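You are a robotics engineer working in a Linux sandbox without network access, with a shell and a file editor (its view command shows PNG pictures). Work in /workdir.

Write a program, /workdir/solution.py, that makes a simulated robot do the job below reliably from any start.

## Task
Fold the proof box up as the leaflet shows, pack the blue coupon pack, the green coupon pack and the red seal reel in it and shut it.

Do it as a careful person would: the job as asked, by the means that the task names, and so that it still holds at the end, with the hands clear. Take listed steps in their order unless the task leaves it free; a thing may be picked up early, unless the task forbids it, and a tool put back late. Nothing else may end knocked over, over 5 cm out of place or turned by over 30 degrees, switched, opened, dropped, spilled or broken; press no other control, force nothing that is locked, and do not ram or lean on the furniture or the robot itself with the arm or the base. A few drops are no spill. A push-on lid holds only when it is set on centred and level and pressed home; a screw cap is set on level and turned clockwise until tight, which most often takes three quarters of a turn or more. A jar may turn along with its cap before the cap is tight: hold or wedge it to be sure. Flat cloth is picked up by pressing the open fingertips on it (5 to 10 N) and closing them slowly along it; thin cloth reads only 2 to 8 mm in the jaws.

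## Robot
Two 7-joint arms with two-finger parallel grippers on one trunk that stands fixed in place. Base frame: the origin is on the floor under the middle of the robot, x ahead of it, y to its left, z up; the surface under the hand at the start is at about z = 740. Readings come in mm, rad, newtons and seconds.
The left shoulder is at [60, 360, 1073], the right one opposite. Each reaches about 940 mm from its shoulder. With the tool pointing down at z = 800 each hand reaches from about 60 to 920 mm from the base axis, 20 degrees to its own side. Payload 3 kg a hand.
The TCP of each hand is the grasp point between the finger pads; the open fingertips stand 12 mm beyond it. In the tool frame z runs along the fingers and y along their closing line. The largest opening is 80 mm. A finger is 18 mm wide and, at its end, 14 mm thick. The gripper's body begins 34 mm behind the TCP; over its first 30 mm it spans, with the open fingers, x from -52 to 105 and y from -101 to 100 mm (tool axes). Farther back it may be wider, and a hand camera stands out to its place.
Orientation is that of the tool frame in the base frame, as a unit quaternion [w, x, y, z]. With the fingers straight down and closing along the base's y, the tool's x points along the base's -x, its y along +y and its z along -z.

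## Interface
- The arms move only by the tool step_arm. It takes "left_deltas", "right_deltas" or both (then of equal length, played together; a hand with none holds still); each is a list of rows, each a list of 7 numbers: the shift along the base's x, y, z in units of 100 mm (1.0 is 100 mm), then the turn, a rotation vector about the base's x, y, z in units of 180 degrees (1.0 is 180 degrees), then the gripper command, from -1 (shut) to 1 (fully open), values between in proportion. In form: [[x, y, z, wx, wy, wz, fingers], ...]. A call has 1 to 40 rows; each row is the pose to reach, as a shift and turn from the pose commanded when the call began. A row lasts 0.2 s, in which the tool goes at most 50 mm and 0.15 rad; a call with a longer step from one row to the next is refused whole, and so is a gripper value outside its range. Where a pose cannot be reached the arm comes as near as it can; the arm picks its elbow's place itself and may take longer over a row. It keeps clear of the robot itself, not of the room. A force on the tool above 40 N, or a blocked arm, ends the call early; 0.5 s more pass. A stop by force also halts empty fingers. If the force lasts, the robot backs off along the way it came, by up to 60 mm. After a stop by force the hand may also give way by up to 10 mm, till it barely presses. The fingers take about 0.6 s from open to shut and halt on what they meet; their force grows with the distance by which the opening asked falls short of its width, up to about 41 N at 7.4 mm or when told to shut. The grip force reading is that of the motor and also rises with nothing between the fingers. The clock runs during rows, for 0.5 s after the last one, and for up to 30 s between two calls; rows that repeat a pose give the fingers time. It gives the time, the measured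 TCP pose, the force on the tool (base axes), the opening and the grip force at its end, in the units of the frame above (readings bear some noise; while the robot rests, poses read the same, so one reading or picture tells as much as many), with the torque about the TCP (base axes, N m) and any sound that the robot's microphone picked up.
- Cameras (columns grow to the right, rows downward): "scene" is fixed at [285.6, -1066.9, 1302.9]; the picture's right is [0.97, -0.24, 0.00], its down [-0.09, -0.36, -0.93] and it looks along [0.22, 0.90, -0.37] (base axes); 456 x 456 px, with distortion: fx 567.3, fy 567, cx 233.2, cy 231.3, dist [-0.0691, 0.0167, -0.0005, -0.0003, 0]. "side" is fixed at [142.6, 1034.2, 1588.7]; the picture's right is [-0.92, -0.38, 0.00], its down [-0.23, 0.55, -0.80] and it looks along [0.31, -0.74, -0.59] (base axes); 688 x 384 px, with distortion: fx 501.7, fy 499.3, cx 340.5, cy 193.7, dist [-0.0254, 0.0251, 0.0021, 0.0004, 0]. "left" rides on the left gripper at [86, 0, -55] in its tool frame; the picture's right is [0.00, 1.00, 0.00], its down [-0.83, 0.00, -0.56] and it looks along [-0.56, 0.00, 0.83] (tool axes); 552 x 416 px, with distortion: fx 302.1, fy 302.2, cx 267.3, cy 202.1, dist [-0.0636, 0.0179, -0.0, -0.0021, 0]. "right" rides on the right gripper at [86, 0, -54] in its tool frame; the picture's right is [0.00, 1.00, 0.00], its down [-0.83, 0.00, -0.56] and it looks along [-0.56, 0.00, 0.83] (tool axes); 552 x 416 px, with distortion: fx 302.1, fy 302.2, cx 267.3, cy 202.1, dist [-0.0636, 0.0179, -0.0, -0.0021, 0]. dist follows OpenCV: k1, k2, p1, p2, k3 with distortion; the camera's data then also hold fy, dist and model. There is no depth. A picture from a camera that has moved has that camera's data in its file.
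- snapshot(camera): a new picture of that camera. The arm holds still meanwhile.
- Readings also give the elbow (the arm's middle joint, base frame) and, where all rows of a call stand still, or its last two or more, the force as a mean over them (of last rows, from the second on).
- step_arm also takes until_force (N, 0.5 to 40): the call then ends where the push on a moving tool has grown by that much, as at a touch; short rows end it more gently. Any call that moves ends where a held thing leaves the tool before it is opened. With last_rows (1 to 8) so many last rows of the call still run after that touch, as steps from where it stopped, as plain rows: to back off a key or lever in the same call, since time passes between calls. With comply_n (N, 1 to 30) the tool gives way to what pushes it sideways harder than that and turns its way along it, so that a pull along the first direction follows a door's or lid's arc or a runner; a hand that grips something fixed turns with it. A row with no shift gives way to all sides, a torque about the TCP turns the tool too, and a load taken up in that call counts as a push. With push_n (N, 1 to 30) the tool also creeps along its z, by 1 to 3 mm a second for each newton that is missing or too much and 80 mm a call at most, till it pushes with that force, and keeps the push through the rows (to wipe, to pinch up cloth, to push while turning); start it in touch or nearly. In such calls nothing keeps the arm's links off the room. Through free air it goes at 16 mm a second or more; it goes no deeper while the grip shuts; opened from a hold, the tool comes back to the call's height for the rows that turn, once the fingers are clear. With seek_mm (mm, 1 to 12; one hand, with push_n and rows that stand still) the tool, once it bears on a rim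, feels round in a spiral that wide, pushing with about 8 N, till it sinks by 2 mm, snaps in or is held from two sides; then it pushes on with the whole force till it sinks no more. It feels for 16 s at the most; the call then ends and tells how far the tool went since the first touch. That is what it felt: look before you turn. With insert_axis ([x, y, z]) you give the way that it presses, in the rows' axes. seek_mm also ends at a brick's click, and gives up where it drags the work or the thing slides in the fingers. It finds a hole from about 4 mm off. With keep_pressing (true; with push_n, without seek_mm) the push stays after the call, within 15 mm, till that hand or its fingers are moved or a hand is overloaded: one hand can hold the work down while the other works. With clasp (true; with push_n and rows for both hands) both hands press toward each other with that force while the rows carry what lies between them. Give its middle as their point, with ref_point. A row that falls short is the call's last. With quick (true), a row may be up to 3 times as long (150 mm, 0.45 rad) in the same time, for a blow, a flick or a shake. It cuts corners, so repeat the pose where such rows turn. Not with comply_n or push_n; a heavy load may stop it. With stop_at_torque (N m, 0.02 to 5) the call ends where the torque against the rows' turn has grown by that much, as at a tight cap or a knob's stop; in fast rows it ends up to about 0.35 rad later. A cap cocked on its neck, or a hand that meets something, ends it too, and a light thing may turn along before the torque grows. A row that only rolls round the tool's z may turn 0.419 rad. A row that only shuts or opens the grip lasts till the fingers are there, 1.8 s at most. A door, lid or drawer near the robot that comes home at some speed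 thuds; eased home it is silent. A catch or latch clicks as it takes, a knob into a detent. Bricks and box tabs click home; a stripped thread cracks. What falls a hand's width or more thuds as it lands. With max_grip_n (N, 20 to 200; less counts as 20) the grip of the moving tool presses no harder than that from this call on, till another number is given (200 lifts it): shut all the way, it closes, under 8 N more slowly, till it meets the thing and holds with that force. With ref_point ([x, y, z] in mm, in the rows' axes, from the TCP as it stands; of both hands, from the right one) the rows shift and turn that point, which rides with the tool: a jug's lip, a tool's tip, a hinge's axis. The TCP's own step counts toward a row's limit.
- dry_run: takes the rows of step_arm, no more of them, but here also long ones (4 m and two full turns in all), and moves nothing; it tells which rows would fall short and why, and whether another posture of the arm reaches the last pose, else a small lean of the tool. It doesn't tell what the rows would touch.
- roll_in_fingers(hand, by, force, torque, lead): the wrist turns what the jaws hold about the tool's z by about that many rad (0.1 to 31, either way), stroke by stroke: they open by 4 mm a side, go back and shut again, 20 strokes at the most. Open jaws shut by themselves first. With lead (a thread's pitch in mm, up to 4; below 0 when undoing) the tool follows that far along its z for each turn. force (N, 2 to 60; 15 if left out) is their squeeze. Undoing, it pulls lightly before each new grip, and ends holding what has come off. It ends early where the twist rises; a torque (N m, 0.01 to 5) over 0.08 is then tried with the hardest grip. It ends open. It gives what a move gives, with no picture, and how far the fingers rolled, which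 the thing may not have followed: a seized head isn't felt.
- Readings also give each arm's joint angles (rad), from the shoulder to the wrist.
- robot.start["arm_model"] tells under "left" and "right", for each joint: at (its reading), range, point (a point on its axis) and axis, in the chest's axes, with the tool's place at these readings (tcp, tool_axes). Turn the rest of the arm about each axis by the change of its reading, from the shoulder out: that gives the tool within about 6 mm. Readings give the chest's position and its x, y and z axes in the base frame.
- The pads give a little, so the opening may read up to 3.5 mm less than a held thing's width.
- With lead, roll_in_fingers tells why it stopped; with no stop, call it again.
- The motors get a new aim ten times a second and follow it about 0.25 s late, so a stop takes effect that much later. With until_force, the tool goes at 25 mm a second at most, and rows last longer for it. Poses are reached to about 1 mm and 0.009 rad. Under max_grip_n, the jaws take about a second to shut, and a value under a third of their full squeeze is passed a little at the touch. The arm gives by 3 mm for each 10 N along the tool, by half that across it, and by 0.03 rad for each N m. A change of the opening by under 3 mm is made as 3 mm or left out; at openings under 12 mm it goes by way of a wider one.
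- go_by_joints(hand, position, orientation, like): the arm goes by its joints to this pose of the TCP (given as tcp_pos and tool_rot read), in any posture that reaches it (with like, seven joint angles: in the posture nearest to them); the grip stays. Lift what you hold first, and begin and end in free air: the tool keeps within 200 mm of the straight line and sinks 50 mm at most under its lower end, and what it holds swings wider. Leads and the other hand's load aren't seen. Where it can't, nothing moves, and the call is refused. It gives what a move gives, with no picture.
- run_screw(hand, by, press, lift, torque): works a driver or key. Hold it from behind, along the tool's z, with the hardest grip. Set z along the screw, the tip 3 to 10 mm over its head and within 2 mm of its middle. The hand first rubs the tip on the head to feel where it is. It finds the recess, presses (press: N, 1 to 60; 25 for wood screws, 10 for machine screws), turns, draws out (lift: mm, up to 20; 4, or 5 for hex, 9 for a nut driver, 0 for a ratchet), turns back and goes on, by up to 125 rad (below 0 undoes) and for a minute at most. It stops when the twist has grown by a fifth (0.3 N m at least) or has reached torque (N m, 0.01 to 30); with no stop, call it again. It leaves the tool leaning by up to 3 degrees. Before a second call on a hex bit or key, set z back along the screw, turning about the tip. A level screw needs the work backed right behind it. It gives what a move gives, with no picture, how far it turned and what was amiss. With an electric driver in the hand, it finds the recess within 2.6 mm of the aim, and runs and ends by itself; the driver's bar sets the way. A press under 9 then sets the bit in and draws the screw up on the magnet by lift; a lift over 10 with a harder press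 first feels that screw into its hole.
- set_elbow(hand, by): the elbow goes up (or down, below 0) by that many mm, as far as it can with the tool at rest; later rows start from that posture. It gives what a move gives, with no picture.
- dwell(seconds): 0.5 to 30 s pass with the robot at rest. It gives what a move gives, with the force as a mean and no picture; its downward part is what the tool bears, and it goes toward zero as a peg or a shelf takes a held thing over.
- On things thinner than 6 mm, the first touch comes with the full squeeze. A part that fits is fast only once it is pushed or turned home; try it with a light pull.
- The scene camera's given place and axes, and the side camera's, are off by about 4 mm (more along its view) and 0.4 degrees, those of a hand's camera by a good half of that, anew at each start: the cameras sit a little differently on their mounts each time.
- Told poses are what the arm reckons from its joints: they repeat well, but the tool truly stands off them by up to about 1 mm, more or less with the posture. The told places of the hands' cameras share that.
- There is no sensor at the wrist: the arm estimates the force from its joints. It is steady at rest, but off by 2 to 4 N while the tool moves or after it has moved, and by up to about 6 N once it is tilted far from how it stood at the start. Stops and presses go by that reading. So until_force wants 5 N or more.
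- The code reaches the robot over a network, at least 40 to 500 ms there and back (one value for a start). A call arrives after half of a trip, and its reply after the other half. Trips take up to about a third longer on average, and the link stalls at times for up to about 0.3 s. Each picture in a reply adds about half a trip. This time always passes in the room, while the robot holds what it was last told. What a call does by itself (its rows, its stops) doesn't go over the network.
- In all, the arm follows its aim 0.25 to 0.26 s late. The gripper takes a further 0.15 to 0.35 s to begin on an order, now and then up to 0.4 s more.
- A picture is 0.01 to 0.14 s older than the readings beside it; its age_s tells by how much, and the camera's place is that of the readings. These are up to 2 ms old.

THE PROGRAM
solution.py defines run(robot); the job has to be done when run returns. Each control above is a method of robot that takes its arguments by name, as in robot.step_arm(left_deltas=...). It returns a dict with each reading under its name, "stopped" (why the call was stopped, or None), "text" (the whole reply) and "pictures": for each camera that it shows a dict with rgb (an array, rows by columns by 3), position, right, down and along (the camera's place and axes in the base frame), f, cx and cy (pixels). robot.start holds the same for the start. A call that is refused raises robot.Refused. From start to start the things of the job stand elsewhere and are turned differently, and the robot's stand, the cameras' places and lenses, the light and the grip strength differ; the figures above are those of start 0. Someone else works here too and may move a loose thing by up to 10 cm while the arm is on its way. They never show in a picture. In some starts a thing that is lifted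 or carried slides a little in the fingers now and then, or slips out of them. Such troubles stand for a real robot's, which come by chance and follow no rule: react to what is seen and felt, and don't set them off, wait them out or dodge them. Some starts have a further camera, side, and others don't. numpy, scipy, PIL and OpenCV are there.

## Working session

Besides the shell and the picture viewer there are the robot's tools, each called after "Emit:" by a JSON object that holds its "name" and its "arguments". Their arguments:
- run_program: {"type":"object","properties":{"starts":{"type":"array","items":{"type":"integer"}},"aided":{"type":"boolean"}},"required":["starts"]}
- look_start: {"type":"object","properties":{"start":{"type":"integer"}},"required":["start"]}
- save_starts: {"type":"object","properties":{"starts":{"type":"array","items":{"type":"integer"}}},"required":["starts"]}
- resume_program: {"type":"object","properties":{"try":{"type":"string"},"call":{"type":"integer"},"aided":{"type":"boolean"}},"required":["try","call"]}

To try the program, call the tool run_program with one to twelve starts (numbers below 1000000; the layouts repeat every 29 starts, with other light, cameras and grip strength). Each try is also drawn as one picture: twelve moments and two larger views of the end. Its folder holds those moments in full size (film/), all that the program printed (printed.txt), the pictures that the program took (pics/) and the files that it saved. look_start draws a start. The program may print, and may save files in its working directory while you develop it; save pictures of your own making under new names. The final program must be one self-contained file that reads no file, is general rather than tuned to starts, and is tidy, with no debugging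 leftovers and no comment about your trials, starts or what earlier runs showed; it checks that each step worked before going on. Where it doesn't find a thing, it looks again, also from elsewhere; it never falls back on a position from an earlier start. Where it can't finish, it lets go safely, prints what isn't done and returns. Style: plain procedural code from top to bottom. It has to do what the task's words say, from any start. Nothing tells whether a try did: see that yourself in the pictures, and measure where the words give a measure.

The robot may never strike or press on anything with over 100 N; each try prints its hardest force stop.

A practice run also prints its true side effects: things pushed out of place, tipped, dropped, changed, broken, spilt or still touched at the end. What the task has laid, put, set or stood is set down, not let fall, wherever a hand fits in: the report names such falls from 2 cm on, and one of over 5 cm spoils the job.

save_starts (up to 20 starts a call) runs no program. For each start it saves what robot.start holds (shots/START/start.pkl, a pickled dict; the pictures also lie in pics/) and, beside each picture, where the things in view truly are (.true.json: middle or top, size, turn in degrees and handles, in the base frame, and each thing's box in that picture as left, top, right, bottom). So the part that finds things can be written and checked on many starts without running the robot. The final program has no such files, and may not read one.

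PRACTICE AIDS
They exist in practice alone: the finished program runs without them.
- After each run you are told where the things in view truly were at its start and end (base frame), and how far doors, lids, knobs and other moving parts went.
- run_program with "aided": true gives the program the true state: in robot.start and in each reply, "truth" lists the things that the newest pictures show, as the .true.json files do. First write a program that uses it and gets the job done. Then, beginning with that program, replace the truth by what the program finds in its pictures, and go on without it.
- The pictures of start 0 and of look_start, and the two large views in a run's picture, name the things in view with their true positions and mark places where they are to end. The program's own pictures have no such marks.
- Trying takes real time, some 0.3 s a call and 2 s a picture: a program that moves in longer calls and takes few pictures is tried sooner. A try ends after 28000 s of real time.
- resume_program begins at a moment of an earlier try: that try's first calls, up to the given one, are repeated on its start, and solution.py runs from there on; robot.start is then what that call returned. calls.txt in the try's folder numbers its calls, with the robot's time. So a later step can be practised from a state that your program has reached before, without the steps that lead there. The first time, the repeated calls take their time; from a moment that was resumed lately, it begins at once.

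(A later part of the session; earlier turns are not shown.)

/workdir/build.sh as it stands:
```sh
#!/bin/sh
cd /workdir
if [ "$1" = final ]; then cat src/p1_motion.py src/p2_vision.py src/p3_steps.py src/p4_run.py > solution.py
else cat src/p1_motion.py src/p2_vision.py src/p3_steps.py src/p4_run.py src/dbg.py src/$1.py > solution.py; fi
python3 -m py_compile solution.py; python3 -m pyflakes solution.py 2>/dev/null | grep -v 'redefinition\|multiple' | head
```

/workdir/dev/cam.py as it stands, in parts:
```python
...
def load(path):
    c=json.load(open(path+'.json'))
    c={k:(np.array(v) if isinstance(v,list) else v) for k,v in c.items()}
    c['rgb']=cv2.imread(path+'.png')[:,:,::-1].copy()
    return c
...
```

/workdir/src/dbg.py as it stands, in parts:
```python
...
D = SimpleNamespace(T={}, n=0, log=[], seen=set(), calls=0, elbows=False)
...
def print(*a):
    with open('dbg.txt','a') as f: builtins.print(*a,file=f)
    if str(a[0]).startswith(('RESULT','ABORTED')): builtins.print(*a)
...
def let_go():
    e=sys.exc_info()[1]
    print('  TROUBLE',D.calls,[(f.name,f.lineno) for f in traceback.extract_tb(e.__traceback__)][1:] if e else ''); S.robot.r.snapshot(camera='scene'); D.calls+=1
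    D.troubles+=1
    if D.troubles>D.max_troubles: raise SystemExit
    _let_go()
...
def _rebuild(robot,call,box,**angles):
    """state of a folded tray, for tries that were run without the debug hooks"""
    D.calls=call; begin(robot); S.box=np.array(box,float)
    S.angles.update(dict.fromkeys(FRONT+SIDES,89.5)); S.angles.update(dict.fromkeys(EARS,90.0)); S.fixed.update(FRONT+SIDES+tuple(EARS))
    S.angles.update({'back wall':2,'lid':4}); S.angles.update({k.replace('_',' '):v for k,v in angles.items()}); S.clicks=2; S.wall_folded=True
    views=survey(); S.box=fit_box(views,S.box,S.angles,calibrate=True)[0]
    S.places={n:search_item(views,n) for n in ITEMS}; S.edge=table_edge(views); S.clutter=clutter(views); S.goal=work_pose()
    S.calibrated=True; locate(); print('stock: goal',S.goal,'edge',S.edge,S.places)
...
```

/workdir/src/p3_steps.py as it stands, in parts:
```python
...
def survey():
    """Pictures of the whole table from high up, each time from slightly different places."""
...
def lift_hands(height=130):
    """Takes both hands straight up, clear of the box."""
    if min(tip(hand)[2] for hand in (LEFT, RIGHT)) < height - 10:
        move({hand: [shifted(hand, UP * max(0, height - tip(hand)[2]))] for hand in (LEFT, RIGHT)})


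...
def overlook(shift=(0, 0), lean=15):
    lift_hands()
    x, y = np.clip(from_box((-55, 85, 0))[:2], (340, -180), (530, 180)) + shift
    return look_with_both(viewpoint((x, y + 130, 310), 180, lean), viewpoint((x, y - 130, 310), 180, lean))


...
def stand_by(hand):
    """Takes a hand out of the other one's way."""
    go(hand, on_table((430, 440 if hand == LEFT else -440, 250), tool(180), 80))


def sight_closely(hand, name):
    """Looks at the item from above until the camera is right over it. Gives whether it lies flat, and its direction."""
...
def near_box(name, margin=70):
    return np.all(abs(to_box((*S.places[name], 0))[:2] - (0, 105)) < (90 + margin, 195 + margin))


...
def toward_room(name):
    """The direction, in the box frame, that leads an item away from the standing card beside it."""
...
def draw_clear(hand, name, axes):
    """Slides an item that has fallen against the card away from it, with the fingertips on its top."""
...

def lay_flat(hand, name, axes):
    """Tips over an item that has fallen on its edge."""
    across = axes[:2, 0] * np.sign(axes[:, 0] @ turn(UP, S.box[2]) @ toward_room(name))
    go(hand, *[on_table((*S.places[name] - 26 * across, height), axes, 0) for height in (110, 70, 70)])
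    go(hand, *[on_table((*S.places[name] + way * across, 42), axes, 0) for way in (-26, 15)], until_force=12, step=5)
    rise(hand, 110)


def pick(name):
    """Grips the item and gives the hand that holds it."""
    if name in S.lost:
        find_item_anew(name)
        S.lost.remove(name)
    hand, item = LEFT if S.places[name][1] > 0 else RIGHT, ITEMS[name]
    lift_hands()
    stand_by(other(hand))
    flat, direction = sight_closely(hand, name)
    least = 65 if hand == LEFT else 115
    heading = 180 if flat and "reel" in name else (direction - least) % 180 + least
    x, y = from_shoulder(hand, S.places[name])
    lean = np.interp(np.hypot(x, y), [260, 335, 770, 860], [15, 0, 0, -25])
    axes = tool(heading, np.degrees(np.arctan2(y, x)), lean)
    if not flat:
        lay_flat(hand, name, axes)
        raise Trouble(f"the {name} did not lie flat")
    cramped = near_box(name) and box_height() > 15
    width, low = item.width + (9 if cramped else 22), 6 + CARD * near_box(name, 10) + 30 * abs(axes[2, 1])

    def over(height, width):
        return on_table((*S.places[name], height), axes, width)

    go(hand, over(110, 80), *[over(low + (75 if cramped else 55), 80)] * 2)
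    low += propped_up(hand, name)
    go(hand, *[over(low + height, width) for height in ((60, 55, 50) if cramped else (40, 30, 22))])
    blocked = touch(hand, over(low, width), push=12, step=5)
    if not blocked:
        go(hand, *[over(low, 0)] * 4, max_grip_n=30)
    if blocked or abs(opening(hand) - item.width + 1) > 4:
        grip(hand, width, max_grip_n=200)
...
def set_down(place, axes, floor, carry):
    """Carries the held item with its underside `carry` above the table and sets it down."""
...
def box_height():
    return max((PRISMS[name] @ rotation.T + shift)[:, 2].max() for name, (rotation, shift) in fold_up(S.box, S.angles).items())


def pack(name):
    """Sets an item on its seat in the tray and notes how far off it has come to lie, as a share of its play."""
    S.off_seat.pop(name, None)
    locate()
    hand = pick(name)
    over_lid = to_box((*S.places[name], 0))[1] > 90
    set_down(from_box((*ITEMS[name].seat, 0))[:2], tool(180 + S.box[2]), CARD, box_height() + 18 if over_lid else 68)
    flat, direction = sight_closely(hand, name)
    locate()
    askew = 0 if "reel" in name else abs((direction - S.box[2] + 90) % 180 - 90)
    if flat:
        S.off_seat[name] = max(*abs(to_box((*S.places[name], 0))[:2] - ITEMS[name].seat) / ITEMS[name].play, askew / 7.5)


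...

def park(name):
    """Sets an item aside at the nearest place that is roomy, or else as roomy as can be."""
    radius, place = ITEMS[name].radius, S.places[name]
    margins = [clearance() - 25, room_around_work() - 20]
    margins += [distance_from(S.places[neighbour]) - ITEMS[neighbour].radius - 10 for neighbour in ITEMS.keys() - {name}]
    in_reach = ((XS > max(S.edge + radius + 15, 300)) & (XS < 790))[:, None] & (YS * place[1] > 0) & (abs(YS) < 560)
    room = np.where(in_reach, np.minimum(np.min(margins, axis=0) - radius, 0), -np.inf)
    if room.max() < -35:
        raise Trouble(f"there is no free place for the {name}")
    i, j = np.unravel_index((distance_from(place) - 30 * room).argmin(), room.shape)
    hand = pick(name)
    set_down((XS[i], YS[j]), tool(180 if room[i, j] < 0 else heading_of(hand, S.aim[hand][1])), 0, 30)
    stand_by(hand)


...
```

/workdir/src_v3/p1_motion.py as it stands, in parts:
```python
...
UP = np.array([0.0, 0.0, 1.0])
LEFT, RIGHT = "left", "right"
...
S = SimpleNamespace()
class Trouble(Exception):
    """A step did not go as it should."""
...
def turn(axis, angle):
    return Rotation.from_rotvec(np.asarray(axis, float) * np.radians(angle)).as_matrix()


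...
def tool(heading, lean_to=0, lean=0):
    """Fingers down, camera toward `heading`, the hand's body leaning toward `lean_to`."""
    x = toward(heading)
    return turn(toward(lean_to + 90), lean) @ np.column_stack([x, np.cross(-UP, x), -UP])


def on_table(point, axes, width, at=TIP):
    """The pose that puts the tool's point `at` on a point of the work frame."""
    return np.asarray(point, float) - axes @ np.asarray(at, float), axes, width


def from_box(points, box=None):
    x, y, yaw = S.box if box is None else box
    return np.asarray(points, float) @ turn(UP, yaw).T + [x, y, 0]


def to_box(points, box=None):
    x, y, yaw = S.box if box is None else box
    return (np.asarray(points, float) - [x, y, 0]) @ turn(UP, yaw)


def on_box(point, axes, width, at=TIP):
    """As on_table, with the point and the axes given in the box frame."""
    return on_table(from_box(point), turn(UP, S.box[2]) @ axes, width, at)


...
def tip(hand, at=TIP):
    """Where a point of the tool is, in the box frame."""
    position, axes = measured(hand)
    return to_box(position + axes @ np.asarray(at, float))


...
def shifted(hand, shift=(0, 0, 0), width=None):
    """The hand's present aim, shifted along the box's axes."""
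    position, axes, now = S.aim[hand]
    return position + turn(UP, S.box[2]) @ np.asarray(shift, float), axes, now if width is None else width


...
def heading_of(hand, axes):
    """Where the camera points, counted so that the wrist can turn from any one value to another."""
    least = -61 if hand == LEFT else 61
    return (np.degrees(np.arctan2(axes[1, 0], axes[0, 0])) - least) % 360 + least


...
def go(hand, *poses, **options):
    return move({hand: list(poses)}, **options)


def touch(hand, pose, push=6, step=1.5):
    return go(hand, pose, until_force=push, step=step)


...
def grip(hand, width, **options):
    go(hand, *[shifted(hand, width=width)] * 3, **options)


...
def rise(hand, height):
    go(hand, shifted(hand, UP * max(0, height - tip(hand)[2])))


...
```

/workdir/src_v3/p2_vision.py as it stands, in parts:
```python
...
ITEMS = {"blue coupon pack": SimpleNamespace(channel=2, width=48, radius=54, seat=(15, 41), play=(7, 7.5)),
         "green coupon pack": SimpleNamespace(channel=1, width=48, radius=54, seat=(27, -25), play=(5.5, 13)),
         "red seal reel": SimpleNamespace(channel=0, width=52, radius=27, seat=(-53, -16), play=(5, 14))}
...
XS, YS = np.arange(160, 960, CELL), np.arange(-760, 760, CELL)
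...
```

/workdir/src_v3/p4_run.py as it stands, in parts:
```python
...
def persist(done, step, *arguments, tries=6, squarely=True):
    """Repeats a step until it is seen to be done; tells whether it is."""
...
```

Emit:
{"name": "resume_program", "arguments": {"try": "runs/142_start235", "call": 314, "aided": true}}

```text
start 235: the program ran to its end; ended at 968 s after 324 calls; force stops 0; side effects: none; picture: runs/145_start235/film.png
truly, at the start (base frame, mm): proof box middle [687.0, -70.0, 741.0], turned 11.0 degrees; blue coupon pack middle [582.0, 476.0, 750.0], turned 107.0 degrees; proof box inside top [686.0, -69.0, 743.0], turned 11.0 degrees; green coupon pack middle [789.0, 371.0, 750.0], turned 68.0 degrees; red seal reel middle [589.0, -322.0, 751.0], turned 131.0 degrees; proof box lid flap middle [627.0, 241.0, 741.0], turned to 0.0 degrees (shut 90.0, open 0.0); proof box left lid wing middle [542.0, 125.0, 741.0], turned to 0.0 degrees (shut 90.0, open 0.0); proof box left front ear middle [595.0, -202.0, 741.0], turned to -0.0 degrees (shut 90.0, open 0.0); proof box front wall middle [708.0, -179.0, 741.0], turned to -0.0 degrees (shut 90.0, open 0.0); proof box lid middle [646.0, 142.0, 741.0], turned to 0.0 degrees (shut 90.0, open 0.0); proof box wall top middle [713.0, -206.0, 741.0], turned to -0.0 degrees (shut 90.0, open 0.0); proof box inner wall middle [718.0, -232.0, 741.0], turned to 0.0 degrees (shut 90.0, open 0.0); proof box left side middle [573.0, -92.0, 741.0], turned to 0.0 degrees (shut 90.0, open 0.0); proof box left back ear middle [553.0, 16.0, 741.0], turned to 0.0 degrees (shut 90.0, open 0.0); proof box right front ear middle [821.0, -159.0, 741.0], turned to -0.0 degrees (shut 90.0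, open 0.0); proof box right lid wing middle [749.0, 165.0, 741.0], turned to 0.0 degrees (shut 90.0, open 0.0)
truly, at the end (base frame, mm): proof box middle [578.0, -116.0, 741.0], turned 2.0 degrees; blue coupon pack middle [582.0, 476.0, 750.0], turned 107.0 degrees; proof box inside top [578.0, -114.0, 743.0], turned 2.0 degrees; green coupon pack middle [789.0, 371.0, 750.0], turned 68.0 degrees; red seal reel middle [587.0, -395.0, 751.0], turned 119.0 degrees; proof box wall top middle [581.0, -199.0, 789.0], turned to 92.9 degrees (shut 90.0, open 0.0); proof box inner wall middle [581.0, -196.0, 766.0], turned to 86.2 degrees (shut 90.0, open 0.0); proof box front wall middle [581.0, -203.0, 766.0], turned to 89.4 degrees (shut 90.0, open 0.0); proof box right front ear middle [643.0, -197.0, 766.0], turned to 89.6 degrees (shut 90.0, open 0.0); proof box lid middle [569.0, 100.0, 749.0], turned to 3.3 degrees (shut 90.0, open 0.0); proof box right side middle [669.0, -112.0, 766.0], turned to 89.5 degrees (shut 90.0, open 0.0); proof box left side middle [486.0, -120.0, 766.0], turned to 89.5 degrees (shut 90.0, open 0.0); proof box lid flap middle [565.0, 200.0, 758.0], turned to 0.1 degrees (shut 90.0, open 0.0); proof box right lid wing middle [675.0, 107.0, 750.0], turned to 0.3 degrees (shut 90.0, open 0.0); proof box right back ear middle [639.0, -32.0, 766.0], turned to 93.1 degrees (shut 90.0, open 0.0); proof box back wall middle [573.0, -5.0, 742.0], turned to 1.4 degrees (shut 90.0, open 0.0)
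truly, parts that move: proof box lid flap turns from 90 (shut) to 0 (open) degrees: 0 at the start, 0 to 0.1 on the way, 0.1 at the end; proof box left lid wing turns from 90 (shut) to 0 (open) degrees: 0 at the start, 0 to 8.5 on the way, 0.6 at the end; proof box left front ear turns from 90 (shut) to 0 (open) degrees: -0 at the start, -0 to -0 on the way, -0 at the end; proof box front wall turns from 90 (shut) to 0 (open) degrees: -0 at the start, -0 to 89.4 on the way, 89.4 at the end; proof box lid turns from 90 (shut) to 0 (open) degrees: 0 at the start, 0 to 3.4 on the way, 3.3 at the end; proof box wall top turns from 90 (shut) to 0 (open) degrees: -0 at the start, -0 to 93.4 on the way, 92.9 at the end; proof box inner wall turns from 90 (shut) to 0 (open) degrees: 0 at the start, 0 to 86.2 on the way, 86.2 at the end; proof box left side turns from 90 (shut) to 0 (open) degrees: 0 at the start, 0 to 89.6 on the way, 89.5 at the end
RESULT x 574.7 inside -3.4 wing 7.9 tip [-141.6    4.5] [-4.5 -1.4 -0.9]
RESULT a pose is out of reach
RESULT x 578.9 inside 1.7 wing 7.0 tip [-142.3    3.6] [-4.8 -1.4 -1.1]
RESULT a pose is out of reach
RESULT x 582.6 inside 6.0 wing 7.3 tip [-142.8    4.2] [-3.3 -0.8 -2.2]
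RESULT x 584.5 inside 6.6 wing 8.2 tip [-140.9    4.8] [-3.9 -1.1 -1.2]
RESULT a pose is out of reach
RESULT x 589.7 inside 12.3 wing 8.5 tip [-140.5    4. ] [-5.8 -0.2 -1.7]
RESULT a pose is out of reach
RESULT x 594.3 inside 17.3 wing 8.1 tip [-141.1    3.4] [-3.5 -2.1 -0.4]
RESULT a pose is out of reach
RESULT x 570.3 inside -8.3 wing 7.9 tip [-142.9    5. ] [-4.2 -2.1 -0.7]
RESULT x 573.5 inside -7.1 wing 7.8 tip [-142.     4.5] [-5.5 -1.8 -2.2]
RESULT x 575.9 inside -6.5 wing 8.2 tip [-140.6    4.3] [-5.3  0.7 -0.9]
```

```bash
cd /workdir; grep -m6 -A1 "out of reach\|TROUBLE" runs/145_start235/dbg.txt | cut -c1-330 | head -8
cat > src/t7.py <<'E'
def run(robot):
    _rebuild(robot,490,(483,-115,0),near_wing=88,far_wing=89,flap=69)
    name='red seal reel'
    ok=persist(lambda: S.off_seat.get(name, np.inf) < 1, pack, name, tries=8, squarely=False)
    print('RESULT',ok,S.off_seat)
    print('RESULT',persist(is_shut, shut, tries=3, squarely=False)); lift_hands(200)
E
./build.sh t7
```

```text
  #352 [576] fold_wing/fold_lengthwise/only_pry  right hand out of reach, approached as far as the arm can: row 2 (row 2: the arm would meet the other arm; short by 5.0 mm and 0.0 rad) ('r', [426.0, 112.0, 813.0], [0.1, 0.1, -1.3])
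RESULT a pose is out of reach
  TROUBLE 352 [('fold_wing', 1069), ('fold_lengthwise', 1055), ('only_pry', 1735), ('go', 176), ('move', 171)]
  #357 [583] let_go/let_go  right hand out of reach, approached as far as the arm can: row 5 (row 5: the arm would meet the other arm; short by 9.0 mm and 0.0 rad) ('r', [425.0, 115.0, 849.0], [0.9, -0.3, 0.6])
#363 locate: [ 578.9 -115.4    0.6] err [1.2 0.8 0.1] | bw=0 lid=4 | TRUE 
--
  #388 [624] fold_wing/fold_lengthwise/only_pry  right hand out of reach, approached as far as the arm can: row 2 (row 2: the arm would meet the other arm; short by 8.0 mm and 0.0 rad) ('r', [430.0, 113.0, 811.0], [1.2, 0.1, 0.7])
RESULT a pose is out of reach
```

Emit:
{"name": "resume_program", "arguments": {"try": "runs/143_start241", "call": 490, "aided": true}}

```text
start 241: the program ran to its end; ended at 898 s after 89 calls; force stops 2, the hardest at 40 N; side effects: none; picture: runs/146_start241/film.png
truly, at the start (base frame, mm): proof box middle [449.0, -12.0, 741.0], turned -20.0 degrees; blue coupon pack middle [780.0, 338.0, 750.0], turned -168.0 degrees; proof box inside top [449.0, -11.0, 743.0], turned -20.0 degrees; green coupon pack middle [512.0, 357.0, 750.0], turned -8.0 degrees; red seal reel middle [530.0, -259.0, 751.0], turned -112.0 degrees; proof box right front ear middle [519.0, -158.0, 741.0], turned to -0.0 degrees (shut 90.0, open 0.0); proof box right side middle [557.0, -52.0, 741.0], turned to 0.0 degrees (shut 90.0, open 0.0); proof box lid flap middle [558.0, 286.0, 741.0], turned to 0.0 degrees (shut 90.0, open 0.0); leaflet middle [800.0, 2.0, 873.0], turned -80.0 degrees; proof box lid middle [523.0, 191.0, 741.0], turned to 0.0 degrees (shut 90.0, open 0.0); proof box left lid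 wing middle [425.0, 230.0, 741.0], turned to 0.0 degrees (shut 90.0, open 0.0); proof box right lid wing middle [624.0, 157.0, 741.0], turned to 0.0 degrees (shut 90.0, open 0.0); proof box right back ear middle [595.0, 52.0, 741.0], turned to 0.0 degrees (shut 90.0, open 0.0); proof box front wall middle [411.0, -116.0, 741.0], turned to -0.0 degrees (shut 90.0, open 0.0); proof box wall top middle [401.0, -142.0, 741.0], turned to -0.0 degrees (shut 90.0, open 0.0); proof box back wall middle [487.0, 92.0, 741.0], turned to -0.0 degrees (shut 90.0, open 0.0)
truly, at the end (base frame, mm): proof box middle [482.0, -115.0, 741.0], turned 0.0 degrees; blue coupon pack middle [497.0, -75.0, 753.0], turned -180.0 degrees; proof box inside top [482.0, -113.0, 743.0], turned 0.0 degrees; green coupon pack middle [508.0, -143.0, 753.0], turned 0.0 degrees; red seal reel middle [428.0, -136.0, 754.0], turned -112.0 degrees; proof box wall top middle [483.0, -199.0, 790.0], turned to 89.0 degrees (shut 90.0, open 0.0); proof box lid middle [482.0, -108.0, 789.0], turned to 92.7 degrees (shut 90.0, open 0.0); proof box lid flap middle [483.0, -190.0, 770.0], turned to 86.9 degrees (shut 90.0, open 0.0); proof box inner wall middle [483.0, -195.0, 766.0], turned to 90.2 degrees (shut 90.0, open 0.0); proof box front wall middle [483.0, -202.0, 766.0], turned to 89.4 degrees (shut 90.0, open 0.0); proof box right front ear middle [545.0, -198.0, 766.0], turned to 89.6 degrees (shut 90.0, open 0.0); proof box right lid wing middle [570.0, -111.0, 771.0], turned to 88.8 degrees (shut 90.0, open 0.0); proof box left front ear middle [420.0, -199.0, 766.0], turned to 89.6 degrees (shut 90.0, open 0.0); proof box right side middle [574.0, -114.0, 766.0], turned to 89.2 degrees (shut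 90.0, open 0.0); proof box left lid wing middle [395.0, -112.0, 771.0], turned to 88.2 degrees (shut 90.0, open 0.0); proof box left side middle [390.0, -116.0, 766.0], turned to 89.2 degrees (shut 90.0, open 0.0)
truly, parts that move: proof box right front ear turns from 90 (shut) to 0 (open) degrees: -0 at the start, -27.6 to 142.4 on the way, 89.6 at the end; proof box right side turns from 90 (shut) to 0 (open) degrees: 0 at the start, 0 to 146 on the way, 89.2 at the end; proof box lid flap turns from 90 (shut) to 0 (open) degrees: 0 at the start, 0 to 119.1 on the way, 86.9 at the end; proof box lid turns from 90 (shut) to 0 (open) degrees: 0 at the start, -0.2 to 92.7 on the way, 92.7 at the end; proof box left lid wing turns from 90 (shut) to 0 (open) degrees: 0 at the start, 0 to 150.7 on the way, 88.2 at the end; proof box right lid wing turns from 90 (shut) to 0 (open) degrees: 0 at the start, 0 to 152.1 on the way, 88.8 at the end; proof box right back ear turns from 90 (shut) to 0 (open) degrees: 0 at the start, -27.6 to 161.3 on the way, 89.4 at the end; proof box front wall turns from 90 (shut) to 0 (open) degrees: -0 at the start, -0 to 92 on the way, 89.4 at the end
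RESULT True {'red seal reel': np.float64(0.07339197965483919)}
RESULT True
```

```bash
cd /workdir; cat runs/146_start241/dbg.txt | cut -c1-220
```

```text
#503 locate: [ 482.6 -115.     0.2] err [-0.1 -0.1  0.1] | bw=2 lid=5 flap=68 nw=90 fw=91 | TRUE fw=89 iw=90 lfe=90 llw=88 ls=89 lid=4 lf=69 rfe=90 rlw=90 rs=89 wt=89
stock: goal [ 476. -114.    0.] edge 294.0 {'blue coupon pack': array([496.8, -75.8]), 'green coupon pack': array([ 508.1, -139.8]), 'red seal reel': array([ 526.4, -385.7])}
#506 pack: [ 482.7 -115.1    0.3] err [-0.1 -0.2  0.2] | bw=2 lid=4 flap=68 nw=90 fw=91 | TRUE 
  #509 sight red  [ 526.9 -385.2] -90 flat False err (array([ 0.9, -0.2]), 764, -89)
pack red seal reel: the red seal reel did not lie flat
  TROUBLE 512 [('pack', 857), ('pick', 803)]
#520 persist: [ 482.6 -115.     0.2] err [-0.1 -0.1  0.2] | bw=2 lid=4 flap=68 nw=90 fw=91 | TRUE 
#523 pack: [ 482.6 -115.     0.2] err [-0.1 -0.1  0.2] | bw=2 lid=4 flap=68 nw=90 fw=91 | TRUE 
  #528 sight red  [ 526.9 -423.7] 0 flat True err (array([-0.1,  0.3]), 751, -67)
  #541 sight red  [ 430.2 -132.2] -90 flat True err (array([ 1.2, -0.2]), 754, 23)
#545 pack: [ 482.7 -115.2    0.2] err [-0.  -0.4  0.2] | bw=2 lid=4 flap=67 nw=90 fw=91 | TRUE 
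RESULT True {'red seal reel': np.float64(0.07339197965483919)}
  #556 back_wall_seen 55 true 53 16.2
  #559 back_wall_seen 80 true 82 22.4
  #577 go_by_joints left 
#579 shut: [ 482.2 -115.5    0.5] err [-0.1 -0.4 -0.1] | bw=87 lid=89 flap=90 nw=90 fw=91 | TRUE lid=93 lf=87
RESULT True
```

View /workdir/runs/146_start241/film.png

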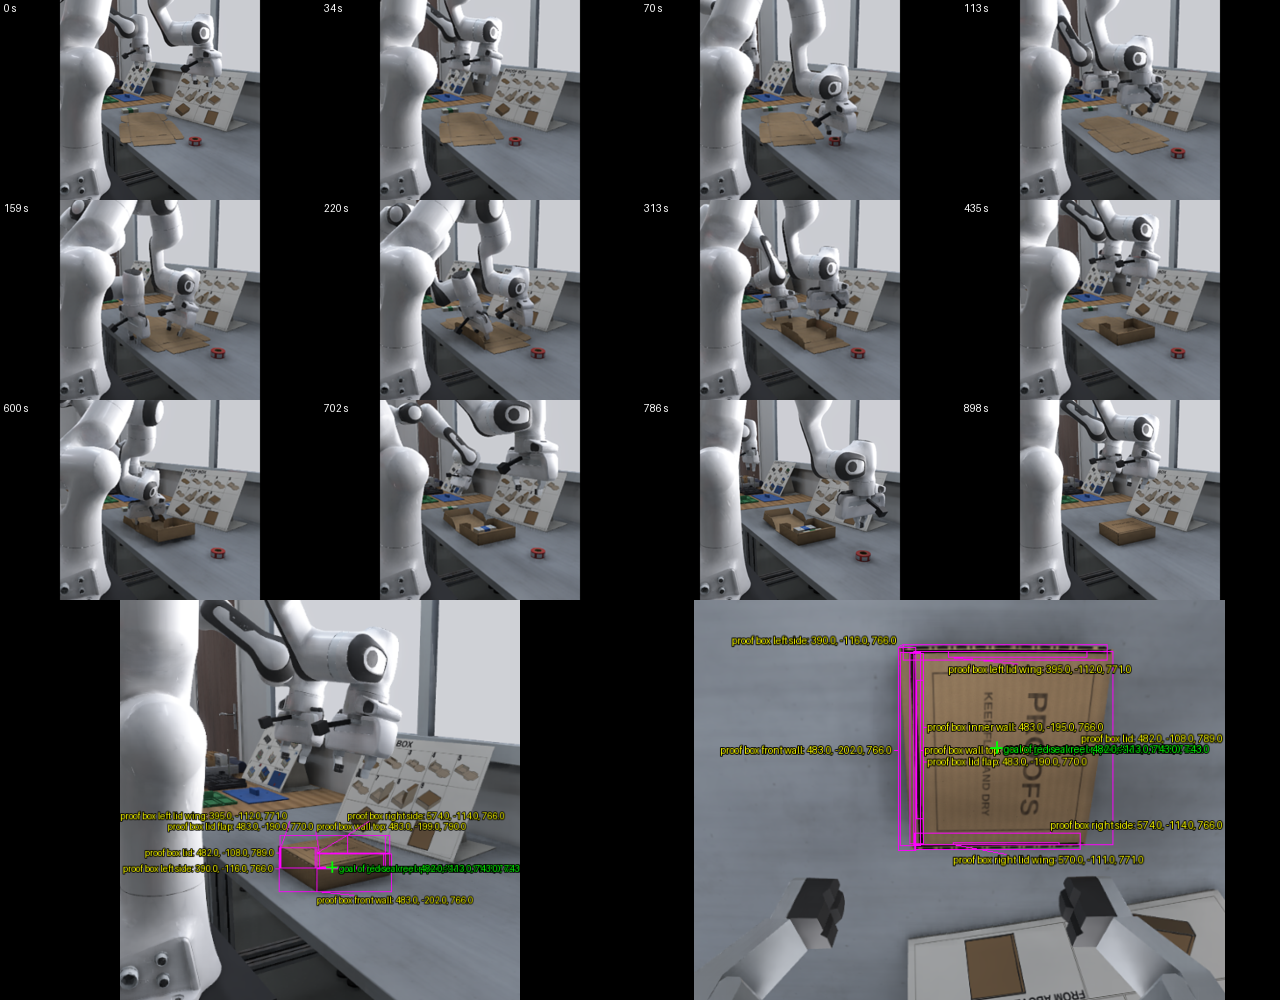

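```bash
cd /workdir; python3 - <<'E'
p='src/p3_steps.py'; s=open(p).read()
a=s.index('def lay_flat'); b=s.index('def pick(')
s=s[:a]+'''def lay_flat(hand, name, axes):
    """Tips over an item that has fallen on its edge; where the card leaves no room behind it, draws it clear."""
    across = axes[:2, 0] * np.sign(axes[:, 0] @ turn(UP, S.box[2]) @ toward_room(name))
    go(hand, *[on_table((*S.places[name] - 26 * across, height), axes, 0) for height in (110, 70, 70)])
    if touch(hand, on_table((*S.places[name] - 26 * across, 42), axes, 0), push=8, step=4):
        draw_clear(hand, name, axes)
    else:
        touch(hand, on_table((*S.places[name] + 15 * across, 42), axes, 0), push=12, step=5)
    rise(hand, 110)


'''+s[b:]
open(p,'w').write(s)
E
cat > src/t8.py <<'E'
def _carry_standing(name,x,y,axis):
    """grips the standing reel across its diameter and stands it at a point of the box frame"""
    hand=RIGHT; lift_hands(); stand_by(LEFT); flat,d=sight_closely(hand,name); ax=tool((d-115)%180+115)
    go(hand,on_table((*S.places[name],110),ax,70),on_table((*S.places[name],60),ax,70)); go(hand,on_table((*S.places[name],16),ax,66),step=8)
    go(hand,*[shifted(hand,width=0)]*4,max_grip_n=30); S.held=(hand,name,ax,16)
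    go(hand,shifted(hand,UP*70),step=10); go(hand,*[on_box((x,y,86),tool(axis),0)]*2,step=20)
    touch(hand,on_box((x,y,14),tool(axis),0),step=4); S.held=None; grip(hand,55,max_grip_n=200); rise(hand,130)
    S.places[name]=from_box((x,y,0))[:2]
def _restand(name):
    """takes the flat reel out and stands it on its rim on the table"""
    hand=pick(name); p=np.array([480.,-340.]); set_down(p,tool(180),0,68); sight_closely(hand,name); p=S.places[name]
    at=(0,0,0); a,b=tool(180,0,42),tool(180,180,48)
    go(hand,on_table((*p,110),a,75,at),on_table((*p,50),a,75,at)); go(hand,on_table((*p,18),a,70,at),step=6)
    go(hand,*[shifted(hand,width=0)]*4,max_grip_n=30); go(hand,on_table((*p,60),a,0,at),on_table((*p,60),b,0,at),step=10)
    touch(hand,on_table((*p,20),b,0,at),step=3); grip(hand,62,max_grip_n=200); rise(hand,130)
def run(robot):
    _rebuild(robot,490,(483,-115,0),near_wing=88,far_wing=89,flap=69); D.max_troubles=999
    name='red seal reel'
    for k,case in enumerate(eval(open('/workdir/case.txt').read())):
        try:
            if k: _restand(name)
            _carry_standing(name,*case)
        except Trouble as e: print('RESULT setup',e); let_go()
        S.off_seat.pop(name,None); S.lost.add(name); overlook(); t=D.T[name]; n0=D.troubles
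        was=to_box((np.array(t['centre'])-UP*740))
        ok=persist(lambda: S.off_seat.get(name, np.inf) < 1, pack, name, tries=6, squarely=False)
        print('RESULT',case,was,ok,'troubles',D.troubles-n0,[to_box((np.array(D.T[n]['centre'])-UP*740)).round() for n in ITEMS])
        if not ok: break
E
echo "[(-52,-18,270),(-55,-18,180),(-52,-64,270),(-20,-103,270),(-75,-20,180)]" > case.txt
./build.sh t8
```

```text
(no output)
```

Emit:
{"name": "resume_program", "arguments": {"try": "runs/143_start241", "call": 490, "aided": true}}

```text
start 241: the program ran to its end; ended at 1290 s after 396 calls; force stops 0; side effects: none; picture: runs/147_start241/film.png
truly, at the start (base frame, mm): proof box middle [449.0, -12.0, 741.0], turned -20.0 degrees; blue coupon pack middle [780.0, 338.0, 750.0], turned -168.0 degrees; proof box inside top [449.0, -11.0, 743.0], turned -20.0 degrees; green coupon pack middle [512.0, 357.0, 750.0], turned -8.0 degrees; red seal reel middle [530.0, -259.0, 751.0], turned -112.0 degrees; proof box right front ear middle [519.0, -158.0, 741.0], turned to -0.0 degrees (shut 90.0, open 0.0); proof box right side middle [557.0, -52.0, 741.0], turned to 0.0 degrees (shut 90.0, open 0.0); proof box lid flap middle [558.0, 286.0, 741.0], turned to 0.0 degrees (shut 90.0, open 0.0); leaflet middle [800.0, 2.0, 873.0], turned -80.0 degrees; proof box lid middle [523.0, 191.0, 741.0], turned to 0.0 degrees (shut 90.0, open 0.0); proof box left lid wing middle [425.0, 230.0, 741.0], turned to 0.0 degrees (shut 90.0, open 0.0); proof box right lid wing middle [624.0, 157.0, 741.0], turned to 0.0 degrees (shut 90.0, open 0.0); proof box right back ear middle [595.0, 52.0, 741.0], turned to 0.0 degrees (shut 90.0, open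 0.0); proof box front wall middle [411.0, -116.0, 741.0], turned to -0.0 degrees (shut 90.0, open 0.0); proof box wall top middle [401.0, -142.0, 741.0], turned to -0.0 degrees (shut 90.0, open 0.0); proof box back wall middle [487.0, 92.0, 741.0], turned to -0.0 degrees (shut 90.0, open 0.0)
truly, at the end (base frame, mm): proof box middle [477.0, -116.0, 741.0], turned -1.0 degrees; blue coupon pack middle [494.0, -75.0, 753.0], turned 179.0 degrees; proof box inside top [477.0, -114.0, 743.0], turned -1.0 degrees; green coupon pack middle [504.0, -141.0, 753.0], turned -1.0 degrees; red seal reel middle [423.0, -131.0, 754.0], turned 112.0 degrees; proof box wall top middle [476.0, -199.0, 790.0], turned to 88.9 degrees (shut 90.0, open 0.0); proof box inner wall middle [476.0, -195.0, 766.0], turned to 90.2 degrees (shut 90.0, open 0.0); proof box lid flap middle [480.0, 186.0, 781.0], turned to 69.1 degrees (shut 90.0, open 0.0); proof box front wall middle [476.0, -202.0, 766.0], turned to 89.4 degrees (shut 90.0, open 0.0); proof box right lid wing middle [567.0, 100.0, 772.0], turned to 89.5 degrees (shut 90.0, open 0.0); proof box right front ear middle [539.0, -200.0, 766.0], turned to 89.6 degrees (shut 90.0, open 0.0); proof box lid middle [479.0, 100.0, 753.0], turned to 4.3 degrees (shut 90.0, open 0.0); proof box left lid wing middle [392.0, 102.0, 772.0], turned to 88.5 degrees (shut 90.0, open 0.0); proof box right side middle [569.0, -117.0, 766.0], turned to 89.1 degrees (shut 90.0, open 0.0); proof box left side middle [385.0, -114.0, 766.0], turned to 89.1 degrees (shut 90.0, open 0.0); proof box right back ear middle [543.0, -34.0, 766.0], turned to 92.6 degrees (shut 90.0, open 0.0)
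truly, parts that move: proof box right front ear turns from 90 (shut) to 0 (open) degrees: -0 at the start, -0 to 89.6 on the way, 89.6 at the end; proof box right side turns from 90 (shut) to 0 (open) degrees: 0 at the start, 0 to 89.1 on the way, 89.1 at the end; proof box lid flap turns from 90 (shut) to 0 (open) degrees: 0 at the start, 0 to 69.1 on the way, 69.1 at the end; proof box lid turns from 90 (shut) to 0 (open) degrees: 0 at the start, 0 to 4.3 on the way, 4.3 at the end; proof box left lid wing turns from 90 (shut) to 0 (open) degrees: 0 at the start, 0 to 88.5 on the way, 88.5 at the end; proof box right lid wing turns from 90 (shut) to 0 (open) degrees: 0 at the start, 0 to 89.5 on the way, 89.5 at the end; proof box right back ear turns from 90 (shut) to 0 (open) degrees: 0 at the start, 0 to 92.7 on the way, 92.6 at the end; proof box front wall turns from 90 (shut) to 0 (open) degrees: -0 at the start, -0 to 89.4 on the way, 89.4 at the end
RESULT (-52, -18, 270) [-54.7 -19.6  27. ] True troubles 1 [array([17., 41., 13.]), array([ 27., -26.,  13.]), array([-54., -16.,  14.])]
RESULT setup a pose is out of reach
RESULT (-55, -18, 180) [  12.8 -217.9   24. ] True troubles 1 [array([17., 41., 13.]), array([ 28., -26.,  13.]), array([-54., -16.,  14.])]
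RESULT setup a pose is out of reach
RESULT (-52, -64, 270) [  13.  -223.9   24. ] True troubles 1 [array([17., 41., 13.]), array([ 28., -25.,  13.]), array([-53., -15.,  14.])]
RESULT setup a pose is out of reach
RESULT (-20, -103, 270) [ -26.3 -225.1   11. ] True troubles 0 [array([17., 41., 13.]), array([ 27., -25.,  13.]), array([-54., -15.,  14.])]
RESULT setup a pose is out of reach
RESULT (-75, -20, 180) [  11.9 -223.8   24. ] True troubles 1 [array([17., 41., 13.]), array([ 28., -25.,  13.]), array([-53., -16.,  14.])]
```

```bash
cd /workdir; grep -m3 "out of reach, app" runs/147_start241/dbg.txt | cut -c1-300; python3 - <<'E'
p='src/t8.py'; s=open(p).read()
s=s.replace('''        try:
            if k: _restand(name)
            _carry_standing(name,*case)
        except Trouble as e: print('RESULT setup',e); let_go()
''','''        for _ in range(3*(k>0)):
            try: _restand(name)
            except Trouble as e: let_go()
            survey(); S.places[name]=np.array(D.T[name]['centre'][:2])
            if D.T[name]['centre'][2]>760: break
        try: _carry_standing(name,*case)
        except Trouble as e: print('RESULT setup',e); let_go()
''').replace("p=np.array([480.,-340.])","p=np.array([560.,-380.])")
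open(p,'w').write(s)
E
echo "[(-52,-64,270),(-55,-18,180),(-20,-103,270),(-75,-20,180)]" > case.txt
./build.sh t8
```

```text
  #591 [901]   right hand out of reach, approached as far as the arm can: row 5 (row 5: joint 2, 5 at its end (1 is at the shoulder); short by 5.0 mm and 0.017 rad) ('r', [481.0, -339.0, 790.0], [2.3, -0.8, 1.4])
  #675 [1014]   right hand out of reach, approached as far as the arm can: row 5 (row 5: joint 2, 5 at its end (1 is at the shoulder); short by 5.0 mm and 0.017 rad) ('r', [481.0, -339.0, 790.0], [2.2, -0.8, 1.9])
  #759 [1125]   right hand out of reach, approached as far as the arm can: row 3 (row 3: joint 5 at its end (1 is at the shoulder); short by 5.0 mm and 0.0 rad) ('r', [480.0, -341.0, 796.0], [1.3, 0.1, 0.8])
```

Emit:
{"name": "resume_program", "arguments": {"try": "runs/143_start241", "call": 490, "aided": true}}

```text
start 241: the program ran to its end; ended at 1030 s after 197 calls; force stops 3, the hardest at 40 N; side effects: none; picture: runs/148_start241/film.png
truly, at the start (base frame, mm): proof box middle [449.0, -12.0, 741.0], turned -20.0 degrees; blue coupon pack middle [780.0, 338.0, 750.0], turned -168.0 degrees; proof box inside top [449.0, -11.0, 743.0], turned -20.0 degrees; green coupon pack middle [512.0, 357.0, 750.0], turned -8.0 degrees; red seal reel middle [530.0, -259.0, 751.0], turned -112.0 degrees; proof box right front ear middle [519.0, -158.0, 741.0], turned to -0.0 degrees (shut 90.0, open 0.0); proof box right side middle [557.0, -52.0, 741.0], turned to 0.0 degrees (shut 90.0, open 0.0); proof box lid flap middle [558.0, 286.0, 741.0], turned to 0.0 degrees (shut 90.0, open 0.0); leaflet middle [800.0, 2.0, 873.0], turned -80.0 degrees; proof box lid middle [523.0, 191.0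, 741.0], turned to 0.0 degrees (shut 90.0, open 0.0); proof box left lid wing middle [425.0, 230.0, 741.0], turned to 0.0 degrees (shut 90.0, open 0.0); proof box right lid wing middle [624.0, 157.0, 741.0], turned to 0.0 degrees (shut 90.0, open 0.0); proof box right back ear middle [595.0, 52.0, 741.0], turned to 0.0 degrees (shut 90.0, open 0.0); proof box front wall middle [411.0, -116.0, 741.0], turned to -0.0 degrees (shut 90.0, open 0.0); proof box wall top middle [401.0, -142.0, 741.0], turned to -0.0 degrees (shut 90.0, open 0.0); proof box back wall middle [487.0, 92.0, 741.0], turned to -0.0 degrees (shut 90.0, open 0.0)
truly, at the end (base frame, mm): proof box middle [479.0, -114.0, 741.0], turned -1.0 degrees; blue coupon pack middle [497.0, -69.0, 753.0], turned 175.0 degrees; proof box inside top [479.0, -112.0, 743.0], turned -1.0 degrees; green coupon pack middle [508.0, -124.0, 753.0], turned -13.0 degrees; red seal reel middle [446.0, -155.0, 767.0], turned 165.0 degrees; proof box wall top middle [477.0, -197.0, 789.0], turned to 91.0 degrees (shut 90.0, open 0.0); proof box inner wall middle [477.0, -193.0, 766.0], turned to 88.2 degrees (shut 90.0, open 0.0); proof box front wall middle [477.0, -200.0, 766.0], turned to 89.4 degrees (shut 90.0, open 0.0); proof box right front ear middle [540.0, -198.0, 766.0], turned to 89.6 degrees (shut 90.0, open 0.0); proof box right lid wing middle [571.0, 103.0, 765.0], turned to 89.4 degrees (shut 90.0, open 0.0); proof box lid flap middle [486.0, 190.0, 769.0], turned to 69.0 degrees (shut 90.0, open 0.0); proof box right side middle [571.0, -116.0, 766.0], turned to 89.3 degrees (shut 90.0, open 0.0); proof box lid middle [484.0, 103.0, 746.0], turned to 2.9 degrees (shut 90.0, open 0.0); proof box left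 lid wing middle [397.0, 107.0, 765.0], turned to 88.4 degrees (shut 90.0, open 0.0); proof box left side middle [387.0, -111.0, 766.0], turned to 89.3 degrees (shut 90.0, open 0.0); proof box right back ear middle [546.0, -33.0, 766.0], turned to 92.6 degrees (shut 90.0, open 0.0)
truly, parts that move: proof box right front ear turns from 90 (shut) to 0 (open) degrees: -0 at the start, -0 to 89.6 on the way, 89.6 at the end; proof box right side turns from 90 (shut) to 0 (open) degrees: 0 at the start, 0 to 89.3 on the way, 89.3 at the end; proof box lid flap turns from 90 (shut) to 0 (open) degrees: 0 at the start, 0 to 69.1 on the way, 69 at the end; proof box lid turns from 90 (shut) to 0 (open) degrees: 0 at the start, -0.1 to 4.2 on the way, 2.9 at the end; proof box left lid wing turns from 90 (shut) to 0 (open) degrees: 0 at the start, 0 to 88.5 on the way, 88.4 at the end; proof box right lid wing turns from 90 (shut) to 0 (open) degrees: 0 at the start, 0 to 89.5 on the way, 89.4 at the end; proof box right back ear turns from 90 (shut) to 0 (open) degrees: 0 at the start, 0 to 92.7 on the way, 92.6 at the end; proof box front wall turns from 90 (shut) to 0 (open) degrees: -0 at the start, -0 to 89.4 on the way, 89.4 at the end
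RESULT (-52, -64, 270) [-51.9 -66.5  27. ] False troubles 6 [array([17., 45., 13.]), array([30., -9., 13.]), array([-32., -42.,  27.])]
```

```bash
cd /workdir; grep -v "pack: \[\|persist:" runs/148_start241/dbg.txt | cut -c1-230; python3 - <<'E'
import pickle
L=pickle.load(open('/workdir/runs/148_start241/log.pkl','rb'))
print([i for i,e in enumerate(L) if 'sight_closely' in e['who']])
E
ls runs/148_start241/pics/*.png | wc -l
```

```text
#503 locate: [ 482.6 -115.2    0.3] err [-0.2 -0.3  0.2] | bw=2 lid=4 flap=68 nw=90 fw=91 | TRUE fw=89 iw=90 llw=88 ls=89 lid=4 lf=69 rbe=93 rfe=90 rlw=90 rs=89 wt=89
stock: goal [ 476. -114.    0.] edge 292.0 {'blue coupon pack': array([497. , -75.6]), 'green coupon pack': array([ 508.2, -139.7]), 'red seal reel': array([ 526.5, -385.7])}
  #506 sight red  [ 526.  -384.2] -90 flat False err (array([-0. ,  0.8]), 764, -89)
  #533 sight red  [ 431.5 -183.7] -90 flat False err (array([ 0.5, -1.7]), 767, -89)
  #543 [832] pick/lay_flat/draw_clear stopped in row 4 (right hand): the force on the tool passed its limit at 40 N (the readings are from ('r', [434.0, -179.0, 804.0], [0.6, -2.2, 1.8])
pack red seal reel: stopped in row 4 (right hand): the force on the tool passed its limit at 40 N (the readings are from after the stop); the commanded pose is now the measured one
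  TROUBLE 543 [('pack', 860), ('pick', 805), ('lay_flat', 784), ('draw_clear', 775), ('go', 176), ('move', 171)]
  #559 sight red  [ 433.  -179.2] -90 flat False err (array([ 1. , -0.2]), 767, -89)
pack red seal reel: the red seal reel did not lie flat
  TROUBLE 570 [('pack', 860), ('pick', 806)]
  #579 go_by_joints left 
  #580 go_by_joints right 
  #590 sight red  [ 437.4 -170.7] 86 flat False err (array([0.4, 0.3]), 767, -89)
  #600 [912] pick/lay_flat/draw_clear stopped in row 5 (right hand): the force on the tool passed its limit at 40 N (the readings are from ('r', [442.0, -163.0, 804.0], [0.5, -1.4, 1.2])
pack red seal reel: stopped in row 5 (right hand): the force on the tool passed its limit at 40 N (the readings are from after the stop); the commanded pose is now the measured one
  TROUBLE 600 [('pack', 860), ('pick', 805), ('lay_flat', 784), ('draw_clear', 775), ('go', 176), ('move', 171)]
  #609 go_by_joints right 
  #617 sight red  [ 440.5 -166.8] 86 flat False err (array([0.5, 0.2]), 767, -89)
  #619 [937] pack/pick/lay_flat stopped in row 7 (right hand): the force on the tool passed its limit at 40 N (the readings are from ('r', [438.0, -193.0, 804.0], [-0.2, -0.9, 2.3])
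pack red seal reel: stopped in row 7 (right hand): the force on the tool passed its limit at 40 N (the readings are from after the stop); the commanded pose is now the measured one
  TROUBLE 619 [('pack', 860), ('pick', 805), ('lay_flat', 783), ('touch', 180), ('go', 176), ('move', 171)]
  #627 go_by_joints right 
  #635 sight red  [ 440.5 -167.4] 86 flat False err (array([ 0.5, -0.4]), 767, -89)
pack red seal reel: the red seal reel did not lie flat
  TROUBLE 646 [('pack', 860), ('pick', 806)]
  #655 go_by_joints left 
  #665 sight red  [ 443.6 -160.2] 81 flat False err (array([0.6, 0.8]), 767, -88)
pack red seal reel: the red seal reel did not lie flat
  TROUBLE 676 [('pack', 860), ('pick', 806)]
  #685 go_by_joints right 
RESULT (-52, -64, 270) [-51.9 -66.5  27. ] False troubles 6 [array([17., 45., 13.]), array([30., -9., 13.]), array([-32., -42.,  27.])]
[8, 19, 24, 29, 30, 35, 40, 45, 46]
56
```

```bash
cd /workdir; python3 - <<'E'
p='src/p3_steps.py'; s=open(p).read()
def rep(a,b):
    global s
    assert s.count(a)==1,a
    s=s.replace(a,b)
a=s.index('def lay_flat'); b=s.index('def pick(')
s=s[:a]+'''def lay_flat(hand, name, axes):
    """Tips over an item that has fallen on its edge."""
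    across = axes[:2, 0] * np.sign(axes[:, 0] @ turn(UP, S.box[2]) @ toward_room(name))
    go(hand, *[on_table((*S.places[name] - 26 * across, height), axes, 0) for height in (110, 70, 70)])
    go(hand, *[on_table((*S.places[name] + way * across, 42), axes, 0) for way in (-26, 15)], until_force=12, step=3)
    rise(hand, 110)


def lift_out(hand, name, axes):
    """Takes the reel, which stands on its rim by the card, to where there is room to tip it. Tells whether it could."""
    go(hand, *[on_table((*S.places[name], height), axes, ITEMS[name].width + 9) for height in (110, 62, 62)])
    if touch(hand, shifted(hand, -UP * 44), push=8, step=3) and tip(hand)[2] > 27:
        rise(hand, 110)
        return False
    go(hand, *[shifted(hand, width=0)] * 4, max_grip_n=30)
    S.held = (hand, name, axes, tip(hand)[2])
    set_down(free_place(name)[0], tool(180), 0, box_height() + 18)
    return True


'''+s[b:]
rep('''    if not flat:
        lay_flat(hand, name, axes)
        raise Trouble(f"the {name} did not lie flat")
    cramped = near_box(name) and box_height() > 15
''','''    cramped = near_box(name) and box_height() > 15
    if not flat:
        if not (cramped and "reel" in name and lift_out(hand, name, axes)):
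            lay_flat(hand, name, axes)
        raise Trouble(f"the {name} did not lie flat")
''')
rep('''def park(name):
    """Sets an item aside at the nearest place that is roomy, or else as roomy as can be."""
''','''def free_place(name):
    """The place nearest to an item that is roomy, or else as roomy as can be; and whether it is roomy."""
''')
rep('''    hand = pick(name)
    set_down((XS[i], YS[j]), tool(180 if room[i, j] < 0 else heading_of(hand, S.aim[hand][1])), 0, 30)
''','''    return (XS[i], YS[j]), room[i, j] >= 0


def park(name):
    """Sets an item aside, out of the way of the folding."""
    place, roomy = free_place(name)
    hand = pick(name)
    set_down(place, tool(heading_of(hand, S.aim[hand][1]) if roomy else 180), 0, 30)
''')
open(p,'w').write(s)
E
./build.sh t8
```

```text
(no output)
```

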